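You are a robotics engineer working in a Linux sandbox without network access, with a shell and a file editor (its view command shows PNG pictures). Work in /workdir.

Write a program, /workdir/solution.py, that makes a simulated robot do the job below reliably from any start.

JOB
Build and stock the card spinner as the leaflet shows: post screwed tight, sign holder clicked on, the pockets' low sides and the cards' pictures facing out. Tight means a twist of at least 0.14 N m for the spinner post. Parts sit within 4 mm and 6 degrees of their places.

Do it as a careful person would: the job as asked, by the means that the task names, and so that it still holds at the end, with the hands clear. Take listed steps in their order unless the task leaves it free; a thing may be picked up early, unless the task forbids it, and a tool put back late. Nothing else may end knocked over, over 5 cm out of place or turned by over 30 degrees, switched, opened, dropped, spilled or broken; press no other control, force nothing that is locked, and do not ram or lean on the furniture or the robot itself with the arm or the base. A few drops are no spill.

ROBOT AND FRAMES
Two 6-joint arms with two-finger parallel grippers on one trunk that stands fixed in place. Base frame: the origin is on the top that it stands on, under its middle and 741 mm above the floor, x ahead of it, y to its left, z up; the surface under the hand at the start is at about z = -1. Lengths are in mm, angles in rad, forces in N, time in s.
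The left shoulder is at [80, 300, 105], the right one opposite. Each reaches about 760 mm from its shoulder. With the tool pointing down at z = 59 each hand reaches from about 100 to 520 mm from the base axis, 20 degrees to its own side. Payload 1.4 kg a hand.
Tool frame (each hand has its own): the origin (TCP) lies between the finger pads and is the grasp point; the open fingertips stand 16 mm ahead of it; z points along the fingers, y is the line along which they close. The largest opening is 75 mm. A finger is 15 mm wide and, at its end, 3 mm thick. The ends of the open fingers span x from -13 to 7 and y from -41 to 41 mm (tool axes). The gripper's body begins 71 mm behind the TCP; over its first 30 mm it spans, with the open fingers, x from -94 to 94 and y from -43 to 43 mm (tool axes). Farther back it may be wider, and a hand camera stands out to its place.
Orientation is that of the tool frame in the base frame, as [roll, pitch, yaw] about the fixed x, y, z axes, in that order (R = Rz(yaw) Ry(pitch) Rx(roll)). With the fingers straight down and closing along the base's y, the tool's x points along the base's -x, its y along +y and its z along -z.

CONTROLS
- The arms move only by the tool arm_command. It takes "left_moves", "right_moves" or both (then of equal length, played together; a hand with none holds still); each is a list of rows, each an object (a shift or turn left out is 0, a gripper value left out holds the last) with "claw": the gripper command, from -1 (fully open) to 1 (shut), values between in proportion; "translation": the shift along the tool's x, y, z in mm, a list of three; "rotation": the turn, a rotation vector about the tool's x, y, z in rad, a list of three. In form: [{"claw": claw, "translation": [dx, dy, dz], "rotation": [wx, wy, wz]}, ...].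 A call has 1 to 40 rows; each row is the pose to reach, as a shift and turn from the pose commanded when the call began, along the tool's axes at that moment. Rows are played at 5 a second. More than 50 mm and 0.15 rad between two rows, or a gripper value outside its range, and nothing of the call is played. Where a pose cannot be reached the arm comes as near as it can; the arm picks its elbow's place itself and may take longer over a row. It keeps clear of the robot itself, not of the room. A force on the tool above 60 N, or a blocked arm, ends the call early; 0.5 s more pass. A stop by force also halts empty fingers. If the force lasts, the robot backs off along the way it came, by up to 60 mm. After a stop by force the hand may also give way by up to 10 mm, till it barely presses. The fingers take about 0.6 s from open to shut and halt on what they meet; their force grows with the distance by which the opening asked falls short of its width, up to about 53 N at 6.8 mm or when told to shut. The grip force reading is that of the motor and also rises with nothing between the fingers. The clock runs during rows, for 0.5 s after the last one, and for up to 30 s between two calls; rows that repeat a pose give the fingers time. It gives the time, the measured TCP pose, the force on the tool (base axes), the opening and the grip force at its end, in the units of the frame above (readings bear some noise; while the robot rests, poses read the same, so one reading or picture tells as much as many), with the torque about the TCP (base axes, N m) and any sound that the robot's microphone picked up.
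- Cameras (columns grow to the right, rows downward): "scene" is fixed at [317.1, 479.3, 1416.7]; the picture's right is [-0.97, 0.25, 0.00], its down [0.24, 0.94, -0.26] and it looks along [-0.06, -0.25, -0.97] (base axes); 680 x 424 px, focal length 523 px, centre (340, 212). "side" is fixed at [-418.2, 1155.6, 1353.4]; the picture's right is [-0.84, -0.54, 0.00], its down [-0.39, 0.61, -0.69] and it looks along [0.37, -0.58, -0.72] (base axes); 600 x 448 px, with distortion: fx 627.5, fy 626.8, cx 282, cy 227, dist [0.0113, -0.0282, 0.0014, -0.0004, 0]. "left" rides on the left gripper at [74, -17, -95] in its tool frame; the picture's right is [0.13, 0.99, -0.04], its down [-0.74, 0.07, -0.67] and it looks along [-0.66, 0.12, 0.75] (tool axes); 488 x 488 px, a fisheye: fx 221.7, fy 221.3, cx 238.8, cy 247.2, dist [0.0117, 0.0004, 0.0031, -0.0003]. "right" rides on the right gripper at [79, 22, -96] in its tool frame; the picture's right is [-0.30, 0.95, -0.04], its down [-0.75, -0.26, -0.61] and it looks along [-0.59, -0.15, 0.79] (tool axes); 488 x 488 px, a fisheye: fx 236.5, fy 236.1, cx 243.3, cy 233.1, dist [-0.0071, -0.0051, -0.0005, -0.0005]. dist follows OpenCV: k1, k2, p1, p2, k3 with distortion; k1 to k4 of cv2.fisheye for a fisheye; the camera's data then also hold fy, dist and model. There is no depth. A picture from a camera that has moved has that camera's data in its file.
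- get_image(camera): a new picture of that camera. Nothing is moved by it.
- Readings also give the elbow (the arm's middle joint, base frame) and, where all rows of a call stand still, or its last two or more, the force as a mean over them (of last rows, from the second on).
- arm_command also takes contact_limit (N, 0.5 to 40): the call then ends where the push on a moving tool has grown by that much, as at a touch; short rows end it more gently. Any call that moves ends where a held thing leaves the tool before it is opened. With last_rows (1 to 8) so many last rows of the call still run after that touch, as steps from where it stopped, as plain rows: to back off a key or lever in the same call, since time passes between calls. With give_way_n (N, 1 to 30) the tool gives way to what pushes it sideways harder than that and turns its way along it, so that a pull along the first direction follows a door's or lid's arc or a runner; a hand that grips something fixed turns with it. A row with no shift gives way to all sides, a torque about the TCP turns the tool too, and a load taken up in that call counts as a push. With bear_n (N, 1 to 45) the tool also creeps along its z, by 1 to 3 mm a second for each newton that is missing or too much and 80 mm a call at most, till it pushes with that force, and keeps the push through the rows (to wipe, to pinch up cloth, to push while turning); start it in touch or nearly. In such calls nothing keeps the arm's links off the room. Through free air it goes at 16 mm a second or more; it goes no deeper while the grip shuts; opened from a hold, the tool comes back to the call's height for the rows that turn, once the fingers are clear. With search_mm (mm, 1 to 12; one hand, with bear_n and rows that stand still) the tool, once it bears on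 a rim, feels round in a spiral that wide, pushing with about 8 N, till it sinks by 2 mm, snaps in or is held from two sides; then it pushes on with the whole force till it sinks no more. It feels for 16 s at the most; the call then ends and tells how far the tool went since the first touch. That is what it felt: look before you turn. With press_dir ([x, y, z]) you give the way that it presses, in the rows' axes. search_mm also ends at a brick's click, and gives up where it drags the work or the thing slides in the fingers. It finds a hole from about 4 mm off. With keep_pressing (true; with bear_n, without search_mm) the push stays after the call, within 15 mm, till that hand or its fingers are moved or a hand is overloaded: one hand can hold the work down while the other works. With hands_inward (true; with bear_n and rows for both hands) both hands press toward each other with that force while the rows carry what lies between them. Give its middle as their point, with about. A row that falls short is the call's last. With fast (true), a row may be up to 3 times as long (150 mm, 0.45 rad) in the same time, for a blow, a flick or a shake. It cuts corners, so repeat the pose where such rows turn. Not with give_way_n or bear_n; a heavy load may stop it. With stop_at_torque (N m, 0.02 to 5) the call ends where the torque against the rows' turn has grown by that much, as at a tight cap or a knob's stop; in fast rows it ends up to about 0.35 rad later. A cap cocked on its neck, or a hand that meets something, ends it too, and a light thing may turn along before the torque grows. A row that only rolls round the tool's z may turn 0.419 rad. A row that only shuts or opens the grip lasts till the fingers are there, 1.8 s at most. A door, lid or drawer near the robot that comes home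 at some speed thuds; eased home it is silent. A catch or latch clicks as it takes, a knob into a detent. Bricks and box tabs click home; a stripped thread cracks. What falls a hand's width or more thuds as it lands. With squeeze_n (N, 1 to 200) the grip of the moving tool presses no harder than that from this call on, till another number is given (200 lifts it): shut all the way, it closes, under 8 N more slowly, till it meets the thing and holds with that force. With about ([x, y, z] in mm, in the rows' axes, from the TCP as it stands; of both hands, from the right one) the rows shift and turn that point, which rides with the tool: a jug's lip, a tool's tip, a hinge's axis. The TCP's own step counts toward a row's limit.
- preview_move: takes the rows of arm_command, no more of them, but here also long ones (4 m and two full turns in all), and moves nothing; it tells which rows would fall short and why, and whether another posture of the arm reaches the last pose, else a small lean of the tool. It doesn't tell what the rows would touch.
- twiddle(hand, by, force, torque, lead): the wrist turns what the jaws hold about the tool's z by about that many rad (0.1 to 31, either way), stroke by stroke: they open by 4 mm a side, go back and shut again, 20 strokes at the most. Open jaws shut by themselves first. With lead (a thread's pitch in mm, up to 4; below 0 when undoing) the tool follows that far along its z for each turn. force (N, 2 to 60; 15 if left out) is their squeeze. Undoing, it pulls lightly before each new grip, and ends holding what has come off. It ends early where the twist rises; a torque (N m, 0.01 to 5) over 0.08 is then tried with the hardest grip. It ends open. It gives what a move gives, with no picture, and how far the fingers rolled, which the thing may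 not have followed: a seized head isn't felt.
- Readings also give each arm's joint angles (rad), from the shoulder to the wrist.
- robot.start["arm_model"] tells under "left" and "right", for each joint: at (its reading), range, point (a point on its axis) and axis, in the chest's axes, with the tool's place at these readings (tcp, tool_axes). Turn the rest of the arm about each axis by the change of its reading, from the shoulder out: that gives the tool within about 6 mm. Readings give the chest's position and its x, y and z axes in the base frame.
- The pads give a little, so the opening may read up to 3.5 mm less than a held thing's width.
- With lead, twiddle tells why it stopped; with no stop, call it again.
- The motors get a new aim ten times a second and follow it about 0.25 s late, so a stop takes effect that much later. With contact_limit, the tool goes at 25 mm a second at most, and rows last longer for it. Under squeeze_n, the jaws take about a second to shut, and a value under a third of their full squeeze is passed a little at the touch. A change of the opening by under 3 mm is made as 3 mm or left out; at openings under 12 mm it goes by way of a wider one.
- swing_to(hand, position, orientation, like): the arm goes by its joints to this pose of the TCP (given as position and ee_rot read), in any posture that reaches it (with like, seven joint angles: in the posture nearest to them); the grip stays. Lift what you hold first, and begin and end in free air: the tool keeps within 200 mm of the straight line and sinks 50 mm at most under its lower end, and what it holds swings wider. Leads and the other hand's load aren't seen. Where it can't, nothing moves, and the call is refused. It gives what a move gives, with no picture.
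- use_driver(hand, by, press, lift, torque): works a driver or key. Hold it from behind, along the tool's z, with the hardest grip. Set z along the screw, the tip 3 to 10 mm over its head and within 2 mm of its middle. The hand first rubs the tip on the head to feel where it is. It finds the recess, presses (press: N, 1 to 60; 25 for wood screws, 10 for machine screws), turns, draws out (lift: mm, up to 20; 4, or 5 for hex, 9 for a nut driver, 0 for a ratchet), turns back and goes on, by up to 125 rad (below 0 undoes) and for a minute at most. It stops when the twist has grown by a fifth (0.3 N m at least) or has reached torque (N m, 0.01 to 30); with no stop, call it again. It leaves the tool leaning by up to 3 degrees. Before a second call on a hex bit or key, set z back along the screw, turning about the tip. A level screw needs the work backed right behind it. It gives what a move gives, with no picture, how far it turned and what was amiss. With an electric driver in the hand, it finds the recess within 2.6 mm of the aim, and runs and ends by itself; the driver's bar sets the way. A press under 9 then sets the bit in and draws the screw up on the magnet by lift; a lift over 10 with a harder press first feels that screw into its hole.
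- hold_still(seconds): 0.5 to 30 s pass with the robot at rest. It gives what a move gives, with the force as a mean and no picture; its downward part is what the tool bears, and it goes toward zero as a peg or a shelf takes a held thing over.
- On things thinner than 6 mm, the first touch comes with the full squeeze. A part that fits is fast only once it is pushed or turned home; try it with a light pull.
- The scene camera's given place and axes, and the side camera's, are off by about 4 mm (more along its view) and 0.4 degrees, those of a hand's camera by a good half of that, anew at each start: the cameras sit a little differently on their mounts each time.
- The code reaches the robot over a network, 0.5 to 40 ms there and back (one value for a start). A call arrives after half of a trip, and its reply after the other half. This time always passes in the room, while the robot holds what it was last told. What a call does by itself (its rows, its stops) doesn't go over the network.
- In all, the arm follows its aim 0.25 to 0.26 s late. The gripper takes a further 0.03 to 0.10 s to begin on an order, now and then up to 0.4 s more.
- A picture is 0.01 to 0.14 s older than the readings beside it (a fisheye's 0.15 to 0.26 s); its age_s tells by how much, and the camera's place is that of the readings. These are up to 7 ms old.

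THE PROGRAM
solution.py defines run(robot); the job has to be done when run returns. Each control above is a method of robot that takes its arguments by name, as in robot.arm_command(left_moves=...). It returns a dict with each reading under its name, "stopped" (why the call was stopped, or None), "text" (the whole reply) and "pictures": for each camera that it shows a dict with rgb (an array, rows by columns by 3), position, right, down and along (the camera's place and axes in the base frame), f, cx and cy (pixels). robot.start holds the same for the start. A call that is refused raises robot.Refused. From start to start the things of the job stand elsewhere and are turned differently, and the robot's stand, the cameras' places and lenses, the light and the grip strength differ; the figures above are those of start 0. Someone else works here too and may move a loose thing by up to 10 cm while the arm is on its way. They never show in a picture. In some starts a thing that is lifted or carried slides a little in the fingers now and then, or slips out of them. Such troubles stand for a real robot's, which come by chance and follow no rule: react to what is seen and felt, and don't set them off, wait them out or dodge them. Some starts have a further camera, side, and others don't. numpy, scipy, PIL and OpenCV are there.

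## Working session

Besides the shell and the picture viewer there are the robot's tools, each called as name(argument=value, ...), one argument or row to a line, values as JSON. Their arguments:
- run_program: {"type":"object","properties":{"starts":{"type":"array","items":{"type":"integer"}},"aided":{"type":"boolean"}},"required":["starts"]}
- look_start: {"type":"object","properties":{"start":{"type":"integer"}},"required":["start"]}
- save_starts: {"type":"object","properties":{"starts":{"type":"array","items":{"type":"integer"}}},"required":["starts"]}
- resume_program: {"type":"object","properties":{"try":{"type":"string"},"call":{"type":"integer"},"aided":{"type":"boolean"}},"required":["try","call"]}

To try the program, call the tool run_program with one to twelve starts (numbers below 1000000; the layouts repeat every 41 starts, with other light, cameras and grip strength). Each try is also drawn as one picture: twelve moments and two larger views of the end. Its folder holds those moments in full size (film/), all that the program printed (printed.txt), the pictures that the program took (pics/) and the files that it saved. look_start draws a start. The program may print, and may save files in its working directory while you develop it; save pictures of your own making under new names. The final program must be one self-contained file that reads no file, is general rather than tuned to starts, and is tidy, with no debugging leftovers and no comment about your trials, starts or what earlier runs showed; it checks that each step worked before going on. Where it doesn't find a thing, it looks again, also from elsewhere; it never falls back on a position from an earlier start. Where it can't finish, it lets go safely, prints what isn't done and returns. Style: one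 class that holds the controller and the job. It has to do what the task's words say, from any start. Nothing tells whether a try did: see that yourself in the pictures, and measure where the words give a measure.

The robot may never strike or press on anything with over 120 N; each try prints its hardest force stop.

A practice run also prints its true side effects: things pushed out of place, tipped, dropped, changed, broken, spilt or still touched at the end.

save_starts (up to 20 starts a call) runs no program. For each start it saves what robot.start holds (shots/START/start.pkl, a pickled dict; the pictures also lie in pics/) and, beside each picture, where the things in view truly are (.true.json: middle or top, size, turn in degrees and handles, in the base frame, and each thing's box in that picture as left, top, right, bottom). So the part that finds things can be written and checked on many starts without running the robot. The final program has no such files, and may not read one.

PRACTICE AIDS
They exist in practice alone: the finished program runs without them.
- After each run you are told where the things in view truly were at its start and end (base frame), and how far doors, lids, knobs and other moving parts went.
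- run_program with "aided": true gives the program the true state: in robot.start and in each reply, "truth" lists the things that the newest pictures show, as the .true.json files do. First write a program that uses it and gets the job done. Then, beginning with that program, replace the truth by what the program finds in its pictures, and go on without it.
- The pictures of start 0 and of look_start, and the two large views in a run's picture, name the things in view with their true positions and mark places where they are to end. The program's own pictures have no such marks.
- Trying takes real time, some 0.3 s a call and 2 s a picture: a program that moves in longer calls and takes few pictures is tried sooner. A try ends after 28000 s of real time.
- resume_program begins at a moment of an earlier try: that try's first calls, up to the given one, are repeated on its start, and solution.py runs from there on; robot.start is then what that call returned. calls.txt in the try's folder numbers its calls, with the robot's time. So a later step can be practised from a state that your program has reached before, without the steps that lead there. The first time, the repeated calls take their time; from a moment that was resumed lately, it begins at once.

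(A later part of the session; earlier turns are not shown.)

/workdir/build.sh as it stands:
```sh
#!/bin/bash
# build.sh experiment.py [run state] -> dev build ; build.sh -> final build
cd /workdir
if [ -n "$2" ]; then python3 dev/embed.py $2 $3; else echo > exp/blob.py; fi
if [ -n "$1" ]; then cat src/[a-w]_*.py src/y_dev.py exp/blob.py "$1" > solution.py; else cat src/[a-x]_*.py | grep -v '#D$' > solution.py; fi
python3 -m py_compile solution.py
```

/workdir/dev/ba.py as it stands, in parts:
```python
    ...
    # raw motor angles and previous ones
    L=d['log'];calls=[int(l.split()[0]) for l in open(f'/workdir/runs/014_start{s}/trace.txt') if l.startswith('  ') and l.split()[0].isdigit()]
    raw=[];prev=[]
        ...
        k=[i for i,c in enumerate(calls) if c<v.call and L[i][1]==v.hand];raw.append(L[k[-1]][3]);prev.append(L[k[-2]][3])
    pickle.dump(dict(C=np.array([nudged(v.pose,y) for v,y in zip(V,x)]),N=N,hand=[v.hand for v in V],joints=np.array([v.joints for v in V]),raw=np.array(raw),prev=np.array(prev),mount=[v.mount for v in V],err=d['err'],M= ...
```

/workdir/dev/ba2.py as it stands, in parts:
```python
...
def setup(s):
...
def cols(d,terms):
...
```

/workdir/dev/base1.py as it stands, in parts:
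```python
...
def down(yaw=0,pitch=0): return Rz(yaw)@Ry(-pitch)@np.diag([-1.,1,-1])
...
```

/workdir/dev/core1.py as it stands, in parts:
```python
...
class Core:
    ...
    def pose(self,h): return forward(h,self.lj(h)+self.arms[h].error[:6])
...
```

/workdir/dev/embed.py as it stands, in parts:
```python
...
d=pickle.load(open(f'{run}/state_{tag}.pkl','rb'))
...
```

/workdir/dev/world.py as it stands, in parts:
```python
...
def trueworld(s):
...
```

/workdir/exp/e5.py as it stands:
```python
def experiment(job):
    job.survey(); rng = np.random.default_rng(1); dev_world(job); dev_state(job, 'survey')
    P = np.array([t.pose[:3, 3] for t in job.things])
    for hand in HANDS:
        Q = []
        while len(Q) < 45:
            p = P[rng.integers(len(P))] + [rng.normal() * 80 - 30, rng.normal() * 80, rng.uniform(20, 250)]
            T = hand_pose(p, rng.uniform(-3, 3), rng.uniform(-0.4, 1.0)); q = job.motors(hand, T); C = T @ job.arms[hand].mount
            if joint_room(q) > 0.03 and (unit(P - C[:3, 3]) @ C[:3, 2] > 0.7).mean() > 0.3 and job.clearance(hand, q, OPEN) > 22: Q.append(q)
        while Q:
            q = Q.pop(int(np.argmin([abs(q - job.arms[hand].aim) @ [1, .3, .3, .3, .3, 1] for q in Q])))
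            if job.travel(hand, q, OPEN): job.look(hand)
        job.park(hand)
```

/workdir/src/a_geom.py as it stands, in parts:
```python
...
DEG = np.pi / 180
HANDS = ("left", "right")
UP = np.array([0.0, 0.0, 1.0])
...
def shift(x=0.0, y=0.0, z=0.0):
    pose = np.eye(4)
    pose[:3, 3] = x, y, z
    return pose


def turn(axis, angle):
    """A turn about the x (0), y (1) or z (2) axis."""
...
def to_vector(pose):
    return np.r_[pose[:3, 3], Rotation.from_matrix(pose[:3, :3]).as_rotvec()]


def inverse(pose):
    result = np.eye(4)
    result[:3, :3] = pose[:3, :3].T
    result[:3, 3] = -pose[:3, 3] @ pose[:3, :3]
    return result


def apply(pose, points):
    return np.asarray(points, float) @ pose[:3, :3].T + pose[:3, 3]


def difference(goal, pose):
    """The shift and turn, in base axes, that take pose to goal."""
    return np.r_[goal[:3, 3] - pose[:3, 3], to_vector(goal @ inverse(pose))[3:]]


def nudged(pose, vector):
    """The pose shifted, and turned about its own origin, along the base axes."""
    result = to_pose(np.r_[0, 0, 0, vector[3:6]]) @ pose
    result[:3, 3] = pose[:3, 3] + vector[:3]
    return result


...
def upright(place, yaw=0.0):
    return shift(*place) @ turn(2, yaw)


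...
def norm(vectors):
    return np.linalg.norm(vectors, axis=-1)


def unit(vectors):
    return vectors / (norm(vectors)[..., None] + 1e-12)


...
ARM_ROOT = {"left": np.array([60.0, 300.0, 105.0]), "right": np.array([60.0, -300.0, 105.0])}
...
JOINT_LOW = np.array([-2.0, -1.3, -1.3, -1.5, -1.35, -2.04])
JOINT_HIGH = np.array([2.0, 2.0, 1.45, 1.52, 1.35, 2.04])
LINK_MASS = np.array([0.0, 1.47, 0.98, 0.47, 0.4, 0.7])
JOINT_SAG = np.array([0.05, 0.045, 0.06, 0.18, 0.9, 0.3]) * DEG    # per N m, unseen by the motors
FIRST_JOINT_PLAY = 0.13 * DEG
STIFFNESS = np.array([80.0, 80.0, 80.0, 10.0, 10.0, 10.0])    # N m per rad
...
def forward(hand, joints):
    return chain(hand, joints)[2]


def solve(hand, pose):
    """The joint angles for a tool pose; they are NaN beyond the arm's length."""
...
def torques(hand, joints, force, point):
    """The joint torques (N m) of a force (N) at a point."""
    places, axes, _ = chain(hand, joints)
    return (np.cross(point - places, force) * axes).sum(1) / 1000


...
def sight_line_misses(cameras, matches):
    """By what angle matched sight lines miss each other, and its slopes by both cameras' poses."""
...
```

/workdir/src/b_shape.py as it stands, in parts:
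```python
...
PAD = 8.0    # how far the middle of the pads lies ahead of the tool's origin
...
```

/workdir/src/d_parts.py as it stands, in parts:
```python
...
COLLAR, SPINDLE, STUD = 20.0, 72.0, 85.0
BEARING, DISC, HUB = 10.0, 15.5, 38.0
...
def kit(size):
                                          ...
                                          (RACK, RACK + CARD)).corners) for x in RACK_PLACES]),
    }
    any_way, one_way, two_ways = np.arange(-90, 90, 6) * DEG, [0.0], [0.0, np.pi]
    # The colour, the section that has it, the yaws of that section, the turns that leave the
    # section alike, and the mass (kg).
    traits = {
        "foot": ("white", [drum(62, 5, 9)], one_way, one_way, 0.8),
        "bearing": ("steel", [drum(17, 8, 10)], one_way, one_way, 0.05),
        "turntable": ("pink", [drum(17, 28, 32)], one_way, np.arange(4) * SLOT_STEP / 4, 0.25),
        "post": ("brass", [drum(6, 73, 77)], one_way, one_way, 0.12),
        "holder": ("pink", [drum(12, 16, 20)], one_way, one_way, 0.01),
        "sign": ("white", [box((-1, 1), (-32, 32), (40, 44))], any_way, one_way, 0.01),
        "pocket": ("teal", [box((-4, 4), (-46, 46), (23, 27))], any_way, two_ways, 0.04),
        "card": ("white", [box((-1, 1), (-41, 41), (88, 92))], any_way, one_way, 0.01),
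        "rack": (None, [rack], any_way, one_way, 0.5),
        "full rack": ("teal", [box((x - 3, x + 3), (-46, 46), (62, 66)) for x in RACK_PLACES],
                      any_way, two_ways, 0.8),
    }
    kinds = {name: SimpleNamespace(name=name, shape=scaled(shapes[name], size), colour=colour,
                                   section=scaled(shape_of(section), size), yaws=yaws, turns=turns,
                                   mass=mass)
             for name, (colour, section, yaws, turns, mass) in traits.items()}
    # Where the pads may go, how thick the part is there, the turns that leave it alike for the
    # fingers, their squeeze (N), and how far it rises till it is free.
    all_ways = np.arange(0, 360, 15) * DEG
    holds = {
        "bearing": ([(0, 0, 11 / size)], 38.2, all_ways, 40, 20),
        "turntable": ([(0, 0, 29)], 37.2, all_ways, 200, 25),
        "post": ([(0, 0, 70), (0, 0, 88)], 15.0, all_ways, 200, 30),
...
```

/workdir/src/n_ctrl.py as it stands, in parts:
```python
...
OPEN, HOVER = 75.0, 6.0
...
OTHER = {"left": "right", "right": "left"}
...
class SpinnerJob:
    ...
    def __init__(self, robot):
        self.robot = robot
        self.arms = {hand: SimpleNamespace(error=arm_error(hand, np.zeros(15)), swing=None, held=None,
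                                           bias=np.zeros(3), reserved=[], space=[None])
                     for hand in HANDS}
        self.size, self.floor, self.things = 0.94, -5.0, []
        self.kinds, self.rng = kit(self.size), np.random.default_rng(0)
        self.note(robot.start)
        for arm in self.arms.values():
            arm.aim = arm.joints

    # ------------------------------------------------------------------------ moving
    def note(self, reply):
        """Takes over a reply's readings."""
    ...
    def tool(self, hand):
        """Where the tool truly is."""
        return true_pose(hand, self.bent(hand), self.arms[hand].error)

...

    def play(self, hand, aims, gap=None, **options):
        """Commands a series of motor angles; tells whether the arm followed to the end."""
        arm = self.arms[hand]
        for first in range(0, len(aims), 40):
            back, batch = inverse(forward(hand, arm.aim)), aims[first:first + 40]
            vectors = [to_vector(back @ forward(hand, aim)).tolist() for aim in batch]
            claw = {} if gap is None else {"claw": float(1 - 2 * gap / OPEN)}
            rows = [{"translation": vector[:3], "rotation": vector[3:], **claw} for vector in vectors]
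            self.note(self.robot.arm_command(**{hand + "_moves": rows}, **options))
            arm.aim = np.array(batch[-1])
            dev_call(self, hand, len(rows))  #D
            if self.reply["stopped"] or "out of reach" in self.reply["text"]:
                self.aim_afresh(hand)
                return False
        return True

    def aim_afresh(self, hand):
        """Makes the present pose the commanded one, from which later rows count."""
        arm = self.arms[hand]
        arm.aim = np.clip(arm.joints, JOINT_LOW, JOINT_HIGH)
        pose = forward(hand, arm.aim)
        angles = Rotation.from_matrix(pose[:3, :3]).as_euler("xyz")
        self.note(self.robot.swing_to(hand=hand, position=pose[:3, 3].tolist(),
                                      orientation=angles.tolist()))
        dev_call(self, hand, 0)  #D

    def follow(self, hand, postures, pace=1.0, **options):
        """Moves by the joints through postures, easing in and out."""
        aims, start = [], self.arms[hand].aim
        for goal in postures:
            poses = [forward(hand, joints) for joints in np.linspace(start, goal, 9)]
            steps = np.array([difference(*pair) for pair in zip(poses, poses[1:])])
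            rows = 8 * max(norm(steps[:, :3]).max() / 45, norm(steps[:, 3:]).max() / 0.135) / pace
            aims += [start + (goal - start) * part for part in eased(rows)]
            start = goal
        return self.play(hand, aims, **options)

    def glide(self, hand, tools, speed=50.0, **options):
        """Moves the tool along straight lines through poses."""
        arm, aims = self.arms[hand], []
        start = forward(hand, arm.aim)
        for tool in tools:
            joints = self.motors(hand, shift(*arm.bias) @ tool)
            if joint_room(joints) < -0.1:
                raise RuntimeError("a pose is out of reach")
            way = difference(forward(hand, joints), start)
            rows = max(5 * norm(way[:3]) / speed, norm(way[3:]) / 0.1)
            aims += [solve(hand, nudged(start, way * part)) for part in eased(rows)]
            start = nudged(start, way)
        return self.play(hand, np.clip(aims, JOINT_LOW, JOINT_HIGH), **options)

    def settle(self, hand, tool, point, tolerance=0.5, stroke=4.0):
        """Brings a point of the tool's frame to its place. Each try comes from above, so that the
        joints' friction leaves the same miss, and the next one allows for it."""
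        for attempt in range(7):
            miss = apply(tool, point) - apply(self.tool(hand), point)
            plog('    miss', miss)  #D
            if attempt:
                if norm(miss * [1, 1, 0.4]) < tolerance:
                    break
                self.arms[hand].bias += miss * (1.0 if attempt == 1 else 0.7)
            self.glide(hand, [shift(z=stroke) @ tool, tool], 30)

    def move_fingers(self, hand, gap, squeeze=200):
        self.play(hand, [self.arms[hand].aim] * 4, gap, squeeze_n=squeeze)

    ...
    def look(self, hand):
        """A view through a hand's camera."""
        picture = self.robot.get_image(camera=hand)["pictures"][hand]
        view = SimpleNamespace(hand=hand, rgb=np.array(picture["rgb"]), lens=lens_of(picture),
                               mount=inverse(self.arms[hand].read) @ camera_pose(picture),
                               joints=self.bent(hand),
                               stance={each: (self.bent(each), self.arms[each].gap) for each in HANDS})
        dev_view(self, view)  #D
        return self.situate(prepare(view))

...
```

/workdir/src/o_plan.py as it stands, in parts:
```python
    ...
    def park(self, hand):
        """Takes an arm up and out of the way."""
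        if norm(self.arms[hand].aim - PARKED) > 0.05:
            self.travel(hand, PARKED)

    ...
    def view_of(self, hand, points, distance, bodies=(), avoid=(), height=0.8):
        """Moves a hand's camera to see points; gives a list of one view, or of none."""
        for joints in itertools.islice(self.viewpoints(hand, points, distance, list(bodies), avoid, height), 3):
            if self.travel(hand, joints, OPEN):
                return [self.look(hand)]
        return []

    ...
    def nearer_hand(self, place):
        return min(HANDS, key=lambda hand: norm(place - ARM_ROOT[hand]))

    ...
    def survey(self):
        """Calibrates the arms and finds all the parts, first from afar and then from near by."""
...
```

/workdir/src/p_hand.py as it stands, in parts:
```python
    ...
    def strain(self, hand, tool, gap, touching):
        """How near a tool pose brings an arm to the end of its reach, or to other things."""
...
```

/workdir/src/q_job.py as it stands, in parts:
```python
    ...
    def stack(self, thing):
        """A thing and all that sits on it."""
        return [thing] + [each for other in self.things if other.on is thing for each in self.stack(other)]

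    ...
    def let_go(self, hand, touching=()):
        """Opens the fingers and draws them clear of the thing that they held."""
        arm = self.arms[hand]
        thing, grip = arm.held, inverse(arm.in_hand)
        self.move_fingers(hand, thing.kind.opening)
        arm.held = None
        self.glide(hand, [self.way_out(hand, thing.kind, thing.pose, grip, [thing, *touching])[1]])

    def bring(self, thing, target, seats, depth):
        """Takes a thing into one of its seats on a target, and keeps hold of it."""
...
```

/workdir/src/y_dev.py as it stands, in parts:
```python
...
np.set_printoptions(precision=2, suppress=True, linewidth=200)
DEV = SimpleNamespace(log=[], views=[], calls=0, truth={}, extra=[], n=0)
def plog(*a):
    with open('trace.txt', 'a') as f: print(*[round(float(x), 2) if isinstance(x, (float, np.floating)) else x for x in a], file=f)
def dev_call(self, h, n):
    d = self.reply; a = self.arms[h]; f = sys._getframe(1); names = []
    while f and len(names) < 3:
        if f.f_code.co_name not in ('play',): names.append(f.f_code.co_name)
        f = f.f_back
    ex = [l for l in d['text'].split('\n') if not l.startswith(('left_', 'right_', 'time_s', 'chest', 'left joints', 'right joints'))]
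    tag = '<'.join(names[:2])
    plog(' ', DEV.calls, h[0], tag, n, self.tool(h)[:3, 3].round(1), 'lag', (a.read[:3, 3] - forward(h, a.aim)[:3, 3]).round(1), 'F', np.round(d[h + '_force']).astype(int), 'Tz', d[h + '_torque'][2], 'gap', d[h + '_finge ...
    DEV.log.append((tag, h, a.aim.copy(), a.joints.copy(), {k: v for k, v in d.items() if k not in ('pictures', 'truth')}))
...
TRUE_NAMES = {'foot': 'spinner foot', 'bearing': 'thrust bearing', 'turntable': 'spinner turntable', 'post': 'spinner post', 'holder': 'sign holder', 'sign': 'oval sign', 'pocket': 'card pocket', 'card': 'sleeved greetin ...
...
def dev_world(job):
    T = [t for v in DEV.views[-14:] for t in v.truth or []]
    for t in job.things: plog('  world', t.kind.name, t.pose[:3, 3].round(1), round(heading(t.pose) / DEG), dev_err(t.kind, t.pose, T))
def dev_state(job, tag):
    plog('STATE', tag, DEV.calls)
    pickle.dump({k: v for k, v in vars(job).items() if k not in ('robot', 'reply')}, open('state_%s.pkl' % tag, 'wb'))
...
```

View /workdir/dev/v.png

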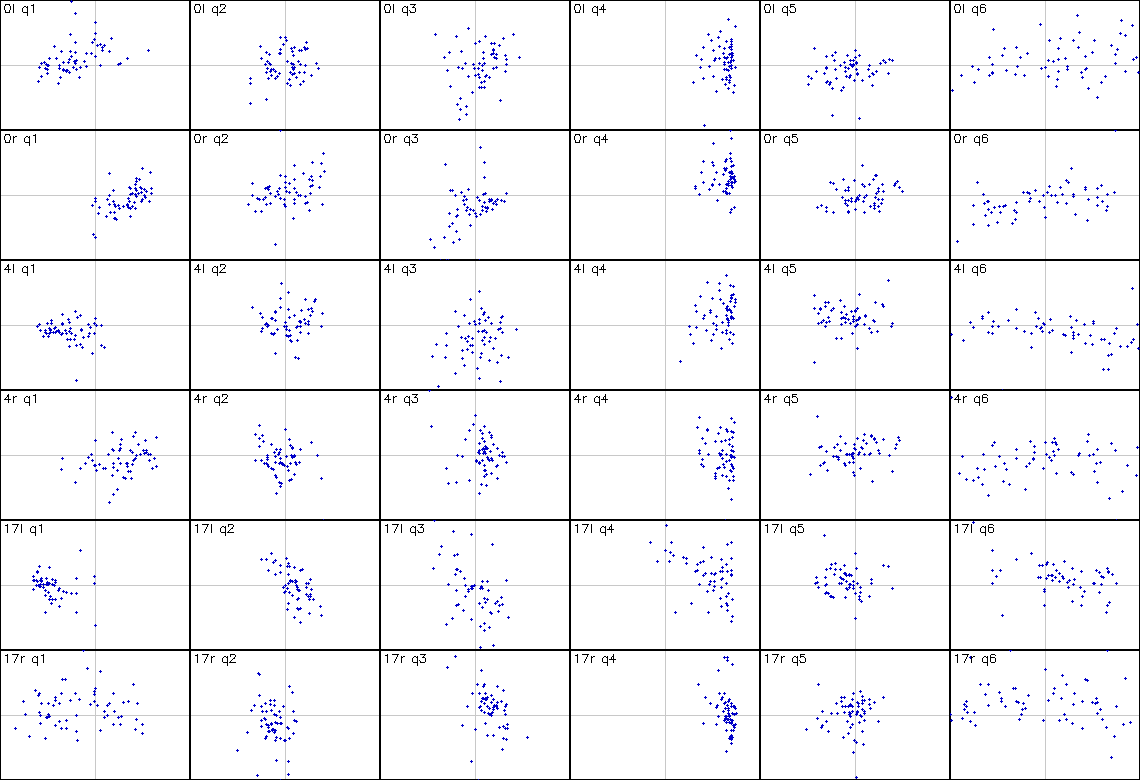

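```bash
cd /workdir && python3 - <<'E'
s=open('src/n_ctrl.py').read()
s=s.replace('''        """A view through a hand's camera."""
''','''        """A view through a hand's camera, once the arm has come to rest."""
        before = self.tool(hand)  #D
        self.note(self.robot.hold_still(seconds=0.5))
        DEV.log.append(('look', hand, self.arms[hand].aim.copy(), self.arms[hand].joints.copy(), {k: v for k, v in self.reply.items() if k not in ('pictures', 'truth')}, difference(self.tool(hand), before)))  #D
''')
open('src/n_ctrl.py','w').write(s)
s=open('exp/e5.py').read()
s=s.replace("p = P[rng.integers(len(P))] + [rng.normal() * 80 - 30, rng.normal() * 80, rng.uniform(20, 250)]","a = rng.uniform(-1.5, 1.5); p = ARM_ROOT[hand] * [1, 1, 0] + np.r_[(130 + 9 * len(Q) + rng.normal() * 15) * np.array([np.cos(a), np.sin(a)]), job.floor + 30 + 200 * rng.random() ** 2]").replace("> 0.7).mean() > 0.3","> 0.55).mean() > 0.3")
open('exp/e5.py','w').write(s)
s=open('dev/ba.py').read()
s=s.replace('014_','015_')
a=s.index("    L=d['log']");b=s.index("    pickle.dump")
s=s[:a]+'''    L=d['log'];K=[i for i,l in enumerate(L) if l[0]=='look'];raw=[L[i][3] for i in K];prev=[[l for l in L[:i-1] if l[1]==L[i][1]][-1][3] for i in K]
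    print('creep',np.array([L[i][5] for i in K]).std(0)*[1,1,1,57,57,57])
'''+s[b:]
open('dev/ba.py','w').write(s)
E
./build.sh exp/e5.py
```

```text
(no output)
```

run_program(
  starts=[0,4,17],
  aided=true,
)

```text
start 0: the program ran to its end; ended at 471 s after 382 calls; force stops 0; side effects: none; picture: runs/015_start0/film.png
truly, at the start (base frame, mm): thrust bearing middle [223.0, 329.0, 13.0], turned -27.0 degrees; spinner turntable middle [300.0, 475.0, 27.0], turned 118.0 degrees; oval sign middle [396.0, 327.0, 40.0], turned 86.0 degrees; card pocket middle [241.0, -55.0, 42.0], turned 90.0 degrees; sleeved greeting middle [245.0, -168.0, 75.0], turned -90.0 degrees; card pocket middle [287.0, -55.0, 42.0], turned 90.0 degrees; sleeved greeting middle [291.0, -168.0, 75.0], turned -90.0 degrees; card pocket middle [334.0, -55.0, 42.0], turned 90.0 degrees; sleeved greeting middle [338.0, -168.0, 75.0], turned -90.0 degrees; card pocket middle [380.0, -55.0, 42.0], turned 89.0 degrees; sleeved greeting middle [384.0, -168.0, 75.0], turned -90.0 degrees; card pocket middle [427.0, -55.0, 42.0], turned 90.0 degrees; sleeved greeting middle [431.0, -168.0, 75.0], turned -90.0 degrees; spinner post middle [331.0, 315.0, 66.0], turned 41.0 degrees; sign holder middle [279.0, 331.0, 22.0], turned 70.0 degrees; spinner foot middle [379.0, 178.0, 42.0], turned -99.0 degrees
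truly, at the end (base frame, mm): thrust bearing middle [223.0, 329.0, 13.0], turned -27.0 degrees; spinner turntable middle [300.0, 475.0, 27.0], turned 118.0 degrees; oval sign middle [396.0, 327.0, 40.0], turned 86.0 degrees; card pocket middle [241.0, -55.0, 42.0], turned 90.0 degrees; sleeved greeting middle [245.0, -168.0, 75.0], turned -90.0 degrees; card pocket middle [287.0, -55.0, 42.0], turned 90.0 degrees; sleeved greeting middle [291.0, -168.0, 75.0], turned -90.0 degrees; card pocket middle [334.0, -55.0, 42.0], turned 90.0 degrees; sleeved greeting middle [338.0, -168.0, 75.0], turned -90.0 degrees; card pocket middle [380.0, -55.0, 42.0], turned 89.0 degrees; sleeved greeting middle [384.0, -168.0, 75.0], turned -90.0 degrees; card pocket middle [427.0, -55.0, 42.0], turned 90.0 degrees; sleeved greeting middle [431.0, -168.0, 75.0], turned -90.0 degrees; spinner post middle [331.0, 315.0, 66.0], turned 41.0 degrees; sign holder middle [279.0, 331.0, 22.0], turned 70.0 degrees; tea towel middle [317.0, -440.0, 20.0], its own corners [[330.0, -567.0, 0.0], [369.0, -425.0, 1.0], [284.0, -351.0, 0.0], [228.0, -516.0, 0.0]], 22% lying open

start 4: the program ran to its end; ended at 492 s after 384 calls; force stops 0; side effects: none; picture: runs/015_start4/film.png
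truly, at the start (base frame, mm): thrust bearing middle [276.0, 191.0, 12.0], turned 67.0 degrees; spinner turntable middle [367.0, 303.0, 25.0], turned -16.0 degrees; oval sign middle [440.0, 176.0, 36.0], turned 16.0 degrees; card pocket middle [237.0, -174.0, 38.0], turned 87.0 degrees; sleeved greeting middle [234.0, -273.0, 67.0], turned -93.0 degrees; card pocket middle [277.0, -176.0, 38.0], turned 87.0 degrees; sleeved greeting middle [275.0, -275.0, 67.0], turned -93.0 degrees; card pocket middle [318.0, -179.0, 38.0], turned 87.0 degrees; sleeved greeting middle [315.0, -278.0, 67.0], turned -93.0 degrees; card pocket middle [359.0, -181.0, 38.0], turned 87.0 degrees; sleeved greeting middle [356.0, -280.0, 67.0], turned -93.0 degrees; card pocket middle [399.0, -183.0, 38.0], turned 87.0 degrees; sleeved greeting middle [396.0, -282.0, 67.0], turned -93.0 degrees; spinner post middle [375.0, 193.0, 59.0], turned -59.0 degrees; sign holder middle [324.0, 183.0, 21.0], turned 145.0 degrees; turntable board middle [362.0, 271.0, 10.0], turned -99.0 degrees
truly, at the end (base frame, mm): thrust bearing middle [276.0, 191.0, 12.0], turned 67.0 degrees; spinner turntable middle [367.0, 303.0, 25.0], turned -16.0 degrees; oval sign middle [440.0, 176.0, 36.0], turned 16.0 degrees; card pocket middle [237.0, -174.0, 38.0], turned 87.0 degrees; sleeved greeting middle [234.0, -273.0, 67.0], turned -93.0 degrees; card pocket middle [277.0, -176.0, 38.0], turned 87.0 degrees; sleeved greeting middle [275.0, -275.0, 67.0], turned -93.0 degrees; card pocket middle [318.0, -179.0, 38.0], turned 87.0 degrees; sleeved greeting middle [315.0, -278.0, 67.0], turned -93.0 degrees; card pocket middle [359.0, -181.0, 38.0], turned 87.0 degrees; sleeved greeting middle [356.0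, -280.0, 67.0], turned -93.0 degrees; card pocket middle [399.0, -183.0, 38.0], turned 87.0 degrees; sleeved greeting middle [396.0, -282.0, 67.0], turned -93.0 degrees; spinner post middle [375.0, 193.0, 59.0], turned -59.0 degrees; sign holder middle [324.0, 183.0, 21.0], turned 145.0 degrees; pocket rack middle [315.0, -227.0, 13.0], turned -93.0 degrees

start 17: the program ran to its end; ended at 499 s after 379 calls; force stops 0; side effects: none; picture: runs/015_start17/film.png
truly, at the start (base frame, mm): thrust bearing middle [183.0, -129.0, 5.0], turned -138.0 degrees; spinner turntable middle [301.0, -19.0, 19.0], turned 25.0 degrees; oval sign middle [349.0, -192.0, 32.0], turned -70.0 degrees; card pocket middle [100.0, -471.0, 34.0], turned 71.0 degrees; sleeved greeting middle [68.0, -577.0, 66.0], turned -109.0 degrees; card pocket middle [143.0, -486.0, 34.0], turned 71.0 degrees; sleeved greeting middle [111.0, -591.0, 66.0], turned -109.0 degrees; card pocket middle [187.0, -500.0, 34.0], turned 71.0 degrees; sleeved greeting middle [154.0, -606.0, 66.0], turned -109.0 degrees; card pocket middle [230.0, -515.0, 34.0], turned 71.0 degrees; sleeved greeting middle [197.0, -620.0, 66.0], turned -109.0 degrees; card pocket middle [273.0, -529.0, 34.0], turned 71.0 degrees; sleeved greeting middle [241.0, -635.0, 66.0], turned -109.0 degrees; spinner post middle [301.0, -166.0, 58.0], turned 60.0 degrees; sign holder middle [235.0, -145.0, 15.0], turned 50.0 degrees; yellow t-shirt middle [353.0, 296.0, 20.0], its own corners (two of the hem, then the upper outer ends) [[385.0, 338.0, -7.0], [364.0, 275.0, -8.0], [353.0, 208.0, -7.0], [333.0, 368.0, -7.0]], the middle of its top edge [326.0, 246.0, 14.0], 20% lying open
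truly, at the end (base frame, mm): thrust bearing middle [183.0, -129.0, 5.0], turned -138.0 degrees; spinner turntable middle [301.0, -19.0, 19.0], turned 25.0 degrees; oval sign middle [349.0, -192.0, 32.0], turned -70.0 degrees; card pocket middle [100.0, -471.0, 34.0], turned 71.0 degrees; sleeved greeting middle [68.0, -577.0, 66.0], turned -109.0 degrees; card pocket middle [143.0, -486.0, 34.0], turned 71.0 degrees; sleeved greeting middle [111.0, -591.0, 66.0], turned -109.0 degrees; card pocket middle [187.0, -500.0, 34.0], turned 71.0 degrees; sleeved greeting middle [154.0, -606.0, 66.0], turned -109.0 degrees; card pocket middle [230.0, -515.0, 34.0], turned 71.0 degrees; sleeved greeting middle [197.0, -620.0, 66.0], turned -109.0 degrees; card pocket middle [273.0, -529.0, 34.0], turned 71.0 degrees; sleeved greeting middle [241.0, -635.0, 66.0], turned -109.0 degrees; spinner post middle [301.0, -166.0, 58.0], turned 60.0 degrees; sign holder middle [235.0, -145.0, 15.0], turned 50.0 degrees; spinner foot middle [254.0, -330.0, 34.0], turned -77.0 degrees
```

```bash
cd /workdir/dev; export OMP_NUM_THREADS=1 OPENBLAS_NUM_THREADS=1; python3 ba.py 0 17 > /tmp/a & python3 ba.py 4 > /tmp/b; wait; cat /tmp/a /tmp/b; python3 ba2.py
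```

```text
0 124 194452 0.5744502499331454 37.213712215423584 [0.88 1.5  1.11 0.16 0.16 0.16]
creep [0.29 0.31 0.3  0.08 0.07 0.09]
17 123 144176 0.4674217622905338 26.060197830200195 [0.99 1.48 1.1  0.28 0.21 0.2 ]
creep [0.27 0.28 0.33 0.06 0.07 0.08]
4 124 138100 0.507371469949312 30.0316002368927 [0.76 0.88 0.88 0.11 0.16 0.1 ]
creep [0.24 0.27 0.27 0.07 0.07 0.08]
[2650, 1525, 3097] [744, 744, 738]
[(6856, 'tilt1'), (7040, 'sgn4'), (7141, 'sag4'), (7175, 'cube5')]
[(6621, 'sgn4'), (6738, 'sag4'), (6768, 'cube5'), (6774, 'cube2')]
[(6536, 'cube2'), (6555, 'cube5'), (6562, 'sgn2'), (6573, 'gain2')]
[(6470, 'cube5'), (6476, 'sq2'), (6502, 'sq3'), (6504, 'len2')]
[(6411, 'sq2'), (6433, 'len2'), (6438, 'sq3'), (6440, 'dir5')]
[(6380, 'dir5'), (6383, 'len1'), (6390, 'len2'), (6405, 'len3')]
[(6353, 'len1'), (6361, 'len2'), (6375, 'len3'), (6379, 'sag5')]
[(6297, 'len2'), (6351, 'sag5'), (6353, 'sag1'), (6353, 'sag6')]
[(6256, 'len3'), (6292, 'sag4'), (6295, 'sag5'), (6297, 'sag1')]
[(6246, 'sag4'), (6252, 'gain4'), (6254, 'sag5'), (6256, 'sag1')]
tilt1 [-0.18  0.17  0.08 -0.05  0.13 -0.14]
sgn4 [0.04 0.04 0.12 0.06 0.07 0.13]
cube2 [ 0.41  0.26  0.01 -0.01  0.04  0.32]
cube5 [0.36 0.27 0.04 0.01 0.29 0.12]
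sq2 [-0.01 -0.14 -0.07 -0.05  0.01 -0.26]
dir5 [-0.01 -0.04 -0.03 -0.03 -0.02 -0.03]
len1 [ 1.17 -0.14 -0.19 -0.38  0.18 -1.12]
len2 [ 0.8   0.8  -0.05  0.25 -2.34 -2.35]
len3 [ 0.67  1.47 -0.32  0.1  -1.86 -1.39]
sag4 [-0.01  0.06  0.02  0.06  0.1   0.12]
```

```bash
cd /workdir/dev && cat > ba4.py <<'E'
from ba2 import *
from scipy.sparse import hstack
def bend(w,p):
    th=np.arctan2(norm(w[:,:2]),w[:,2]);u=unit(w[:,:2])*th[:,None]
    u=u*(1+p[:,0:1]+p[:,1:2]*th[:,None]**2+p[:,4:5]*[1,-1]+p[:,5:6]*th[:,None]**4)+p[:,2:4];t=norm(u)
    return np.c_[unit(u)*np.sin(t)[:,None],np.cos(t)]
def full(d,terms,lens=(.01,.005,.01,.01,.002,1e-6),noise=(.3,.05),sub=3):
    M=[m[::sub] for m in d['M']];k=abs(sight_line_misses(d['C'],M)[0])<.012;M=[m[k] for m in M];n=d['n'];B,names=cols(d,terms);H=np.array([h=='right' for h in d['hand']])*1
    B=np.hstack([B,np.diag(np.tile(np.r_[[noise[0]]*3,[noise[1]*DEG]*3],n))]);nb=B.shape[1];G=np.zeros((6*n+12,nb+12));G[:6*n,:nb]=B;G[6*n:,nb:]=np.diag(np.tile(lens,2));th=np.zeros(nb+12)
    cs=np.hstack([6*i[:,None]+np.arange(6) for i in M[:2]]).ravel()
    for tol in np.r_[np.geomspace(.006,.0015,4),[.0015]*8]:
        x=G@th;C=np.array([nudged(p,y) for p,y in zip(d['pose'],x[:6*n].reshape(n,6))]);L=x[6*n:]
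        f=lambda L:sight_line_misses(C,(M[0],M[1],bend(M[2],L.reshape(2,6)[H[M[0]]]),bend(M[3],L.reshape(2,6)[H[M[1]]])))
        m,J=f(L);w=tol/(tol**2+m**2/4);JL=np.array([(f(L+e)[0]-m)/1e-5 for e in np.eye(12)*1e-5]).T
        A=hstack([csr_matrix(((J*w[:,None]).ravel(),cs,12*np.arange(len(m)+1)),(len(m),6*n)),csr_matrix(JL*w[:,None])]).tocsr()
        th-=np.linalg.solve(G.T@((A.T@A)@G)+np.eye(len(th)),G.T@(A.T@(w*m))+th)
    r=th[nb-6*n:nb].reshape(n,6)*np.r_[[noise[0]]*3,[noise[1]]*3]
    return SimpleNamespace(cost=(m**2/(tol**2+m**2/4)).sum()+th@th,r=r,L=L.reshape(2,6),C=C,th={(a,b):t*sp for (a,b,sp),t in zip(names,th)},med=np.median(abs(m)))
if __name__=='__main__':
  for s in sys.argv[1:]:
    d=setup(s)
    for kw in (dict(lens=[1e-7]*6),{}):
        o=full(d,['tilt1','sag4'],**kw);print(s,round(o.cost),o.med,o.r.std(0),'tilt',np.array([o.th[k,h] for k in('tilt1','sag4') for h in 'lr']));
    print(o.L*[100,100,230,230,100,100])
E
export OMP_NUM_THREADS=1 OPENBLAS_NUM_THREADS=1; python3 ba4.py 0 17 > /tmp/a & python3 ba4.py 4 > /tmp/b; wait; cat /tmp/a /tmp/b
```

```text
0 26641 0.0007216406726020057 [0.18 0.45 0.25 0.05 0.04 0.06] tilt [-0.2   0.15  0.12  0.09]
0 26541 0.0007128927260346259 [0.18 0.46 0.24 0.05 0.04 0.06] tilt [-0.22  0.19  0.13  0.11]
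[[-0.09 -0.01 -0.57 -0.38 -0.03  0.  ]
 [-0.22  0.03 -0.1  -0.44 -0.02  0.  ]]
17 18281 0.0007927285140688674 [0.26 0.27 0.22 0.04 0.05 0.05] tilt [ 0.28 -0.05  0.15 -0.06]
17 18209 0.0007847805829551904 [0.25 0.27 0.23 0.04 0.05 0.05] tilt [ 0.29 -0.01  0.14 -0.06]
[[-0.04  0.03  0.   -0.5  -0.05 -0.  ]
 [-0.21  0.07 -0.39 -0.07 -0.02 -0.  ]]
4 16577 0.000700542999164367 [0.19 0.21 0.17 0.03 0.03 0.04] tilt [ 0.05 -0.08  0.13  0.08]
4 16526 0.0006965162740015852 [0.19 0.2  0.17 0.04 0.03 0.04] tilt [ 0.03 -0.05  0.15  0.09]
[[-0.08  0.02 -0.31 -0.5  -0.02 -0.  ]
 [-0.12  0.02 -0.15 -0.31 -0.02  0.  ]]
```

```bash
cd /workdir/dev && cat > ba5.py <<'E'
from ba4 import *
for s in sys.argv[1:]:
    d=setup(s);T=['tilt1','tilt2','sag2','sag3','sag4','sag5','sag6','dir1','sgn2'];o=full(d,T,lens=[1e-7]*6)
    for h in 'lr': print(s,h,' '.join('%s %.2f'%(k,v) for (k,hh),v in o.th.items() if hh==h))
    print(o.r.std(0))
    P=np.array([(p@inverse(m))[:3,3] for p,m in zip(d['pose'],d['mount'])]);E=np.array([(c@inverse(m))[:3,3] for c,m in zip(o.C,d['mount'])])-P
    E-=E[:34].mean(0);r=np.array([norm((p-ARM_ROOT[h])[:2]) for p,h in zip(P,d['hand'])])
    for h in HANDS:
        k=np.array([x==h for x in d['hand']])&(P[:,2]<130)
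        print('  ',h,*[E[k&(r>a)&(r<a+100)].mean(0).round(1) for a in (100,200,300,400)])
    pickle.dump(o.C,open(f'bestC{s}.pkl','wb'))
E
export OMP_NUM_THREADS=1 OPENBLAS_NUM_THREADS=1; python3 ba5.py 0 17 > /tmp/a 2>/dev/null & python3 ba5.py 4 > /tmp/b; wait; cat /tmp/a /tmp/b; grep -h '^left\|^right' ../runs/015_start{0,17,4}/trace.txt | awk 'NR%4==3||NR%4==0'
```

```text
0 l off1 -0.13 mnt0 -0.35 off2 0.17 mnt1 0.01 off3 0.19 mnt2 0.41 off4 -0.18 mnt3 -0.00 off5 0.06 mnt4 0.04 off6 0.07 mnt5 -0.01 root0 0.27 root1 -1.05 root2 -0.13 tilt1 -0.20 tilt2 -0.05 sag2 -0.00 sag3 -0.03 sag4 0.12 sag5 -0.16 sag6 0.00 dir1 -0.03 sgn2 0.02
0 r off1 -0.21 mnt0 0.00 off2 -0.13 mnt1 0.12 off3 0.42 mnt2 0.00 off4 -0.26 mnt3 -0.01 off5 -0.11 mnt4 -0.05 off6 -0.13 mnt5 -0.00 root0 -0.27 root1 1.05 root2 0.13 tilt1 0.17 tilt2 0.04 sag2 0.01 sag3 -0.01 sag4 0.08 sag5 -0.11 sag6 0.00 dir1 0.00 sgn2 -0.01
[0.18 0.44 0.25 0.05 0.04 0.06]
   left [ 0.1 -0.6 -0.6] [ 0.  -0.9 -0.1] [ 0.1 -0.9 -0.1] [ 0.3 -0.8 -0.7]
   right [-1.1  1.3 -0.4] [-2.1  0.8 -0.8] [-0.8  0.5 -0.4] [0.1 0.4 0. ]
17 l off1 1.04 mnt0 0.64 off2 0.24 mnt1 0.17 off3 -0.46 mnt2 1.45 off4 -0.01 mnt3 0.04 off5 -0.10 mnt4 0.01 off6 -0.04 mnt5 0.00 root0 -5.72 root1 2.03 root2 0.49 tilt1 0.26 tilt2 0.07 sag2 -0.00 sag3 -0.01 sag4 0.16 sag5 -0.06 sag6 -0.00 dir1 0.00 sgn2 0.03
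17 r off1 1.00 mnt0 0.47 off2 -0.13 mnt1 -0.18 off3 -0.17 mnt2 0.01 off4 -0.24 mnt3 0.02 off5 0.06 mnt4 0.03 off6 -0.01 mnt5 0.01 root0 5.72 root1 -2.03 root2 -0.49 tilt1 -0.07 tilt2 0.03 sag2 0.01 sag3 0.06 sag4 -0.02 sag5 -0.15 sag6 0.00 dir1 0.01 sgn2 0.09
[0.25 0.27 0.21 0.04 0.05 0.05]
   left [-5.2  0.6  0.5] [-3.9  0.9  0.1] [-2.3  1.4 -0.7] [-2.2  3.8 -0.9]
   right [ 0.9 -2.8 -0.4] [ 3.3 -1.4 -0.5] [ 2.2 -0.6 -0.7] [ 3.4 -2.7 -0.9]
4 l off1 -0.00 mnt0 -0.08 off2 -0.07 mnt1 -0.02 off3 -0.02 mnt2 0.39 off4 -0.18 mnt3 -0.02 off5 -0.02 mnt4 -0.00 off6 0.02 mnt5 -0.01 root0 0.04 root1 -0.17 root2 0.58 tilt1 0.04 tilt2 0.04 sag2 0.00 sag3 0.02 sag4 0.12 sag5 0.05 sag6 0.00 dir1 -0.02 sgn2 -0.01
4 r off1 -0.06 mnt0 -0.00 off2 -0.01 mnt1 -0.10 off3 -0.14 mnt2 -0.14 off4 0.02 mnt3 -0.01 off5 0.05 mnt4 -0.03 off6 0.01 mnt5 -0.00 root0 -0.04 root1 0.17 root2 -0.58 tilt1 -0.08 tilt2 -0.03 sag2 -0.00 sag3 0.01 sag4 0.08 sag5 0.01 sag6 0.00 dir1 -0.01 sgn2 0.03
[0.19 0.21 0.17 0.03 0.03 0.04]
   left [ 0.3 -0.1 -0.1] [-0.1 -0.1 -0. ] [ 0.1 -0.3 -0.1] [ 0.1 -0.3  0.1]
   right [ 0.2  0.5 -0. ] [ 0.2 -0.1  0.3] [ 0.3  0.5 -0.2] [ 0.2  0.1 -0.1]
left [-0.25  0.01 -0.4  -3.17 -0.29 -1.49] [-13.42  -0.79   0.07] [-0.15 -1.56 -2.54] 22206
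right [ 0.53  0.03 -0.79 -2.09 -2.64 -4.25] [-13.5    0.79  -1.22] [ 2.95  0.5  -2.77] 22206
left [ 0.69 -0.28  0.6  -0.76 -2.2   0.87] [-1.15  1.61  0.63] [-3.31  3.15 -0.19] 17609
right [-0.3   0.18 -0.27  2.04  2.22  4.79] [ 7.51 -1.61 -1.53] [-5.55  1.17  3.42] 17609
left [ 0.17  0.13 -0.12 -0.91 -0.1   0.27] [-4.82  0.14  0.86] [ 1.16  0.69 -5.29] 17665
right [-0.23  0.13 -0.04  0.57  1.37 -1.01] [ 2.66 -0.14  0.16] [ 2.94  1.24 -6.47] 17665
```

```bash
cd /workdir && python3 - <<'E'
s=open('src/a_geom.py').read()
s=s.replace("0.06, 0.18, 0.9, 0.3]","0.06, 0.27, 0.83, 0.3]")
open('src/a_geom.py','w').write(s)
s=open('src/d_parts.py').read()
s=s.replace("SLOT_STEP / 4, 0.25)","SLOT_STEP / 4, 0.6)").replace("mass=mass)","mass=mass * size ** 3)")
open('src/d_parts.py','w').write(s)
s=open('src/n_ctrl.py').read()
a=s.index("    def play(");b=s.index("    def aim_afresh")
s=s[:a]+'''    def play(self, hand, aims, gap=None, press=None, **options):
        """Commands a series of motor angles; tells whether the arm followed to the end.

        The soft joints are aimed so far beyond them that they bear what is held, or press down."""
        arm, poses = self.arms[hand], []
        force = -press * UP if press is not None else 9.81 * arm.held.kind.mass * UP if arm.held else 0 * UP
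        for aim in aims:
            beyond = torques(hand, aim, force, apply(forward(hand, aim), PAD * UP)) / STIFFNESS
            poses.append(forward(hand, np.clip(aim + beyond, JOINT_LOW, JOINT_HIGH)))
        claw = {} if gap is None else {"claw": float(1 - 2 * gap / OPEN)}
        for first in range(0, len(aims), 40):
            vectors = [to_vector(inverse(arm.sent) @ pose).tolist() for pose in poses[first:first + 40]]
            rows = [{"translation": vector[:3], "rotation": vector[3:], **claw} for vector in vectors]
            self.note(self.robot.arm_command(**{hand + "_moves": rows}, **options))
            arm.aim, arm.sent = aims[first + len(rows) - 1], poses[first + len(rows) - 1]
            dev_call(self, hand, len(rows))  #D
            if self.reply["stopped"] or "out of reach" in self.reply["text"]:
                self.aim_afresh(hand)
                return False
        return True

'''+s[b:]
s=s.replace('''        pose = forward(hand, arm.aim)
        angles = Rotation.from_matrix(pose[:3, :3]).as_euler("xyz")
        self.note(self.robot.swing_to(hand=hand, position=pose[:3, 3].tolist(),''','''        arm.sent = forward(hand, arm.aim)
        angles = Rotation.from_matrix(arm.sent[:3, :3]).as_euler("xyz")
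        self.note(self.robot.swing_to(hand=hand, position=arm.sent[:3, 3].tolist(),''')
s=s.replace("            arm.aim = arm.joints\n","            arm.aim, arm.sent = arm.joints, arm.read\n")
s=s.replace("return self.play(hand, np.clip(aims, JOINT_LOW, JOINT_HIGH), **options)","return self.play(hand, aims, **options)")
s=s.replace('''            plog('    miss', miss)  #D
''','''            if attempt: DEV.miss.append(miss.round(1))  #D
''')
s=s.replace('''            self.glide(hand, [shift(z=stroke) @ tool, tool], 30)
''','''            self.glide(hand, [shift(z=stroke) @ tool, tool], 30)
        plog('   settle', *DEV.miss, 'bias', self.arms[hand].bias.round(1)); DEV.miss = []  #D
''')
s=s.replace('''    def move_fingers(self, hand, gap, squeeze=200):
        self.play(hand, [self.arms[hand].aim] * 4, gap, squeeze_n=squeeze)''','''    def move_fingers(self, hand, gap, squeeze=200):
        self.play(hand, [self.arms[hand].aim] * 4, gap, press=0, squeeze_n=squeeze)''')
open('src/n_ctrl.py','w').write(s)
s=open('src/y_dev.py').read()
s=s.replace("extra=[], n=0)","extra=[], n=0, miss=[])").replace("    plog(' ', DEV.calls, h[0]","    if tag != 'glide<settle' or ex: plog(' ', DEV.calls, h[0]")
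open('src/y_dev.py','w').write(s)
E
cat > exp/e4.py <<'E'
def tr(name):
    return [(t['centre'], t['yaw'], t['tilt']) for t in DEV.truth or [] if t['name'] == TRUE_NAMES[name]]
def experiment(job):
    job.survey(); dev_world(job); dev_state(job, 'survey'); z = job.size
    seats = lambda h: [shift(z=z * h) @ turn(2, a * DEG) for a in range(0, 360, 15)]
    for thing, h in ((job.bearing, COLLAR), (job.turntable, COLLAR + BEARING)):
        hand = job.bring(thing, job.foot, seats(h), z * (STUD - h))
        job.let_go(hand, job.stack(job.foot)); [job.look(h) for h in HANDS]
        for h in (hand, OTHER[hand]): job.park(h)
    job.view_of('left', np.array([[300, 420, 10.]]), 130, height=.3); job.park('left')
    dev_state(job, 'turntable')
E
./build.sh exp/e4.py; cd dev; cat > t3.py <<'E'
from world import *
for s in (0,4,15,25):
    job=trueworld(s);z=job.size;F=upright(job.foot.pose[:3,3]);h=job.nearer_hand(F[:3,3]);print(s,norm((F[:3,3]-ARM_ROOT[h])[:2]))
    for n,hh in(('bearing',20),('turntable',30),('post',72)): getattr(job,n).pose=F@shift(z=z*hh)
    for up in (5,20):
        print('  ',*['%d:%d'%(round(np.arctan2(-g[2,0],-g[2,2])/DEG),10*n) for g in job.post.kind.grips for n in [sum(job.strain(h,F@shift(z=72*z+up)@turn(2,a*DEG)@g,32,[job.post])<2 for a in range(0,360,10))] if n])
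E
python3 t3.py
```

```text
0 341.5333073069155
   -40:80 -32:80 -24:70 -16:70 -8:80 0:100 8:190 16:170 24:170 32:170 40:170 48:160 56:150 64:150 -40:70 -32:70 -24:60 -16:50 -8:40 8:110 16:150 24:150 32:150 40:150 48:150 56:150 64:150
   -40:70 -32:80 -24:70 -16:60 -8:40 8:130 16:150 24:150 32:150 40:150 48:150 56:150 64:150 -40:60 -32:60 -24:50 -16:30 16:130 24:140 32:150 40:150 48:150 56:150 64:140
4 453.64616653153547
   -40:40 -32:40 -24:40 -16:40 -8:20 16:110 24:130 32:150 40:150 48:150 56:150 64:150 -40:40 -32:40 -24:40 -16:20 16:70 24:120 32:130 40:150 48:150 56:150 64:150
   -40:40 -32:40 -24:40 -16:20 16:70 24:130 32:140 40:150 48:150 56:150 64:150 -40:40 -32:40 -24:20 -16:10 24:110 32:130 40:140 48:150 56:150 64:150
15 194.2087444004037
   -40:100 -32:140 -24:150 -16:180 -8:260 0:260 8:240 16:220 24:190 32:170 40:110 48:90 56:70 64:70 -40:100 -32:100 -24:110 -16:120 -8:170 0:260 8:210 16:180 24:170 32:160 40:110 48:90 56:70 64:40
   -40:100 -32:100 -24:110 -16:120 -8:180 0:260 8:220 16:180 24:180 32:160 40:110 48:90 56:70 64:40 -40:80 -32:80 -24:70 -16:70 -8:40 0:150 8:160 16:160 24:160 32:140 40:140 48:90 56:70 64:50
25 388.807709718379
   -40:70 -32:70 -24:70 -16:60 -8:60 0:30 8:150 16:160 24:170 32:160 40:160 48:160 56:160 64:150 -40:60 -32:60 -24:60 -16:50 -8:30 8:20 16:140 24:150 32:150 40:160 48:150 56:150 64:150
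   -40:60 -32:60 -24:60 -16:50 -8:40 8:60 16:140 24:150 32:160 40:160 48:150 56:150 64:150 -40:50 -32:50 -24:50 -16:30 -8:10 16:110 24:140 32:140 40:150 48:150 56:150 64:140
```

run_program(
  starts=[0],
  aided=true,
)

```text
start 0: the program ran to its end; ended at 337 s after 207 calls; force stops 0; side effects: none; picture: runs/016_start0/film.png
truly, at the start (base frame, mm): thrust bearing middle [223.0, 329.0, 13.0], turned -27.0 degrees; spinner turntable middle [300.0, 475.0, 27.0], turned 118.0 degrees; oval sign middle [396.0, 327.0, 40.0], turned 86.0 degrees; card pocket middle [241.0, -55.0, 42.0], turned 90.0 degrees; sleeved greeting middle [245.0, -168.0, 75.0], turned -90.0 degrees; card pocket middle [287.0, -55.0, 42.0], turned 90.0 degrees; sleeved greeting middle [291.0, -168.0, 75.0], turned -90.0 degrees; card pocket middle [334.0, -55.0, 42.0], turned 90.0 degrees; sleeved greeting middle [338.0, -168.0, 75.0], turned -90.0 degrees; card pocket middle [380.0, -55.0, 42.0], turned 89.0 degrees; sleeved greeting middle [384.0, -168.0, 75.0], turned -90.0 degrees; card pocket middle [427.0, -55.0, 42.0], turned 90.0 degrees; sleeved greeting middle [431.0, -168.0, 75.0], turned -90.0 degrees; spinner post middle [331.0, 315.0, 66.0], turned 41.0 degrees; sign holder middle [279.0, 331.0, 22.0], turned 70.0 degrees; spinner foot middle [379.0, 178.0, 42.0], turned -99.0 degrees
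truly, at the end (base frame, mm): thrust bearing middle [379.0, 178.0, 25.0], turned -57.0 degrees; spinner turntable middle [379.0, 178.0, 48.0], turned -135.0 degrees; oval sign middle [395.0, 326.0, 40.0], turned 86.0 degrees; card pocket middle [241.0, -55.0, 42.0], turned 90.0 degrees; sleeved greeting middle [245.0, -168.0, 75.0], turned -90.0 degrees; card pocket middle [287.0, -55.0, 42.0], turned 90.0 degrees; sleeved greeting middle [291.0, -168.0, 75.0], turned -90.0 degrees; card pocket middle [334.0, -55.0, 42.0], turned 90.0 degrees; sleeved greeting middle [338.0, -168.0, 75.0], turned -90.0 degrees; card pocket middle [380.0, -55.0, 42.0], turned 89.0 degrees; sleeved greeting middle [384.0, -168.0, 75.0], turned -90.0 degrees; card pocket middle [427.0, -55.0, 42.0], turned 90.0 degrees; sleeved greeting middle [431.0, -168.0, 75.0], turned -90.0 degrees; spinner post middle [330.0, 315.0, 66.0], turned 41.0 degrees; sign holder middle [278.0, 331.0, 22.0], turned 70.0 degrees; tea towel middle [317.0, -440.0, 20.0], its own corners [[330.0, -567.0, 0.0], [369.0, -425.0, 1.0], [284.0, -351.0, 0.0], [228.0, -516.0, 0.0]], 22% lying open
```

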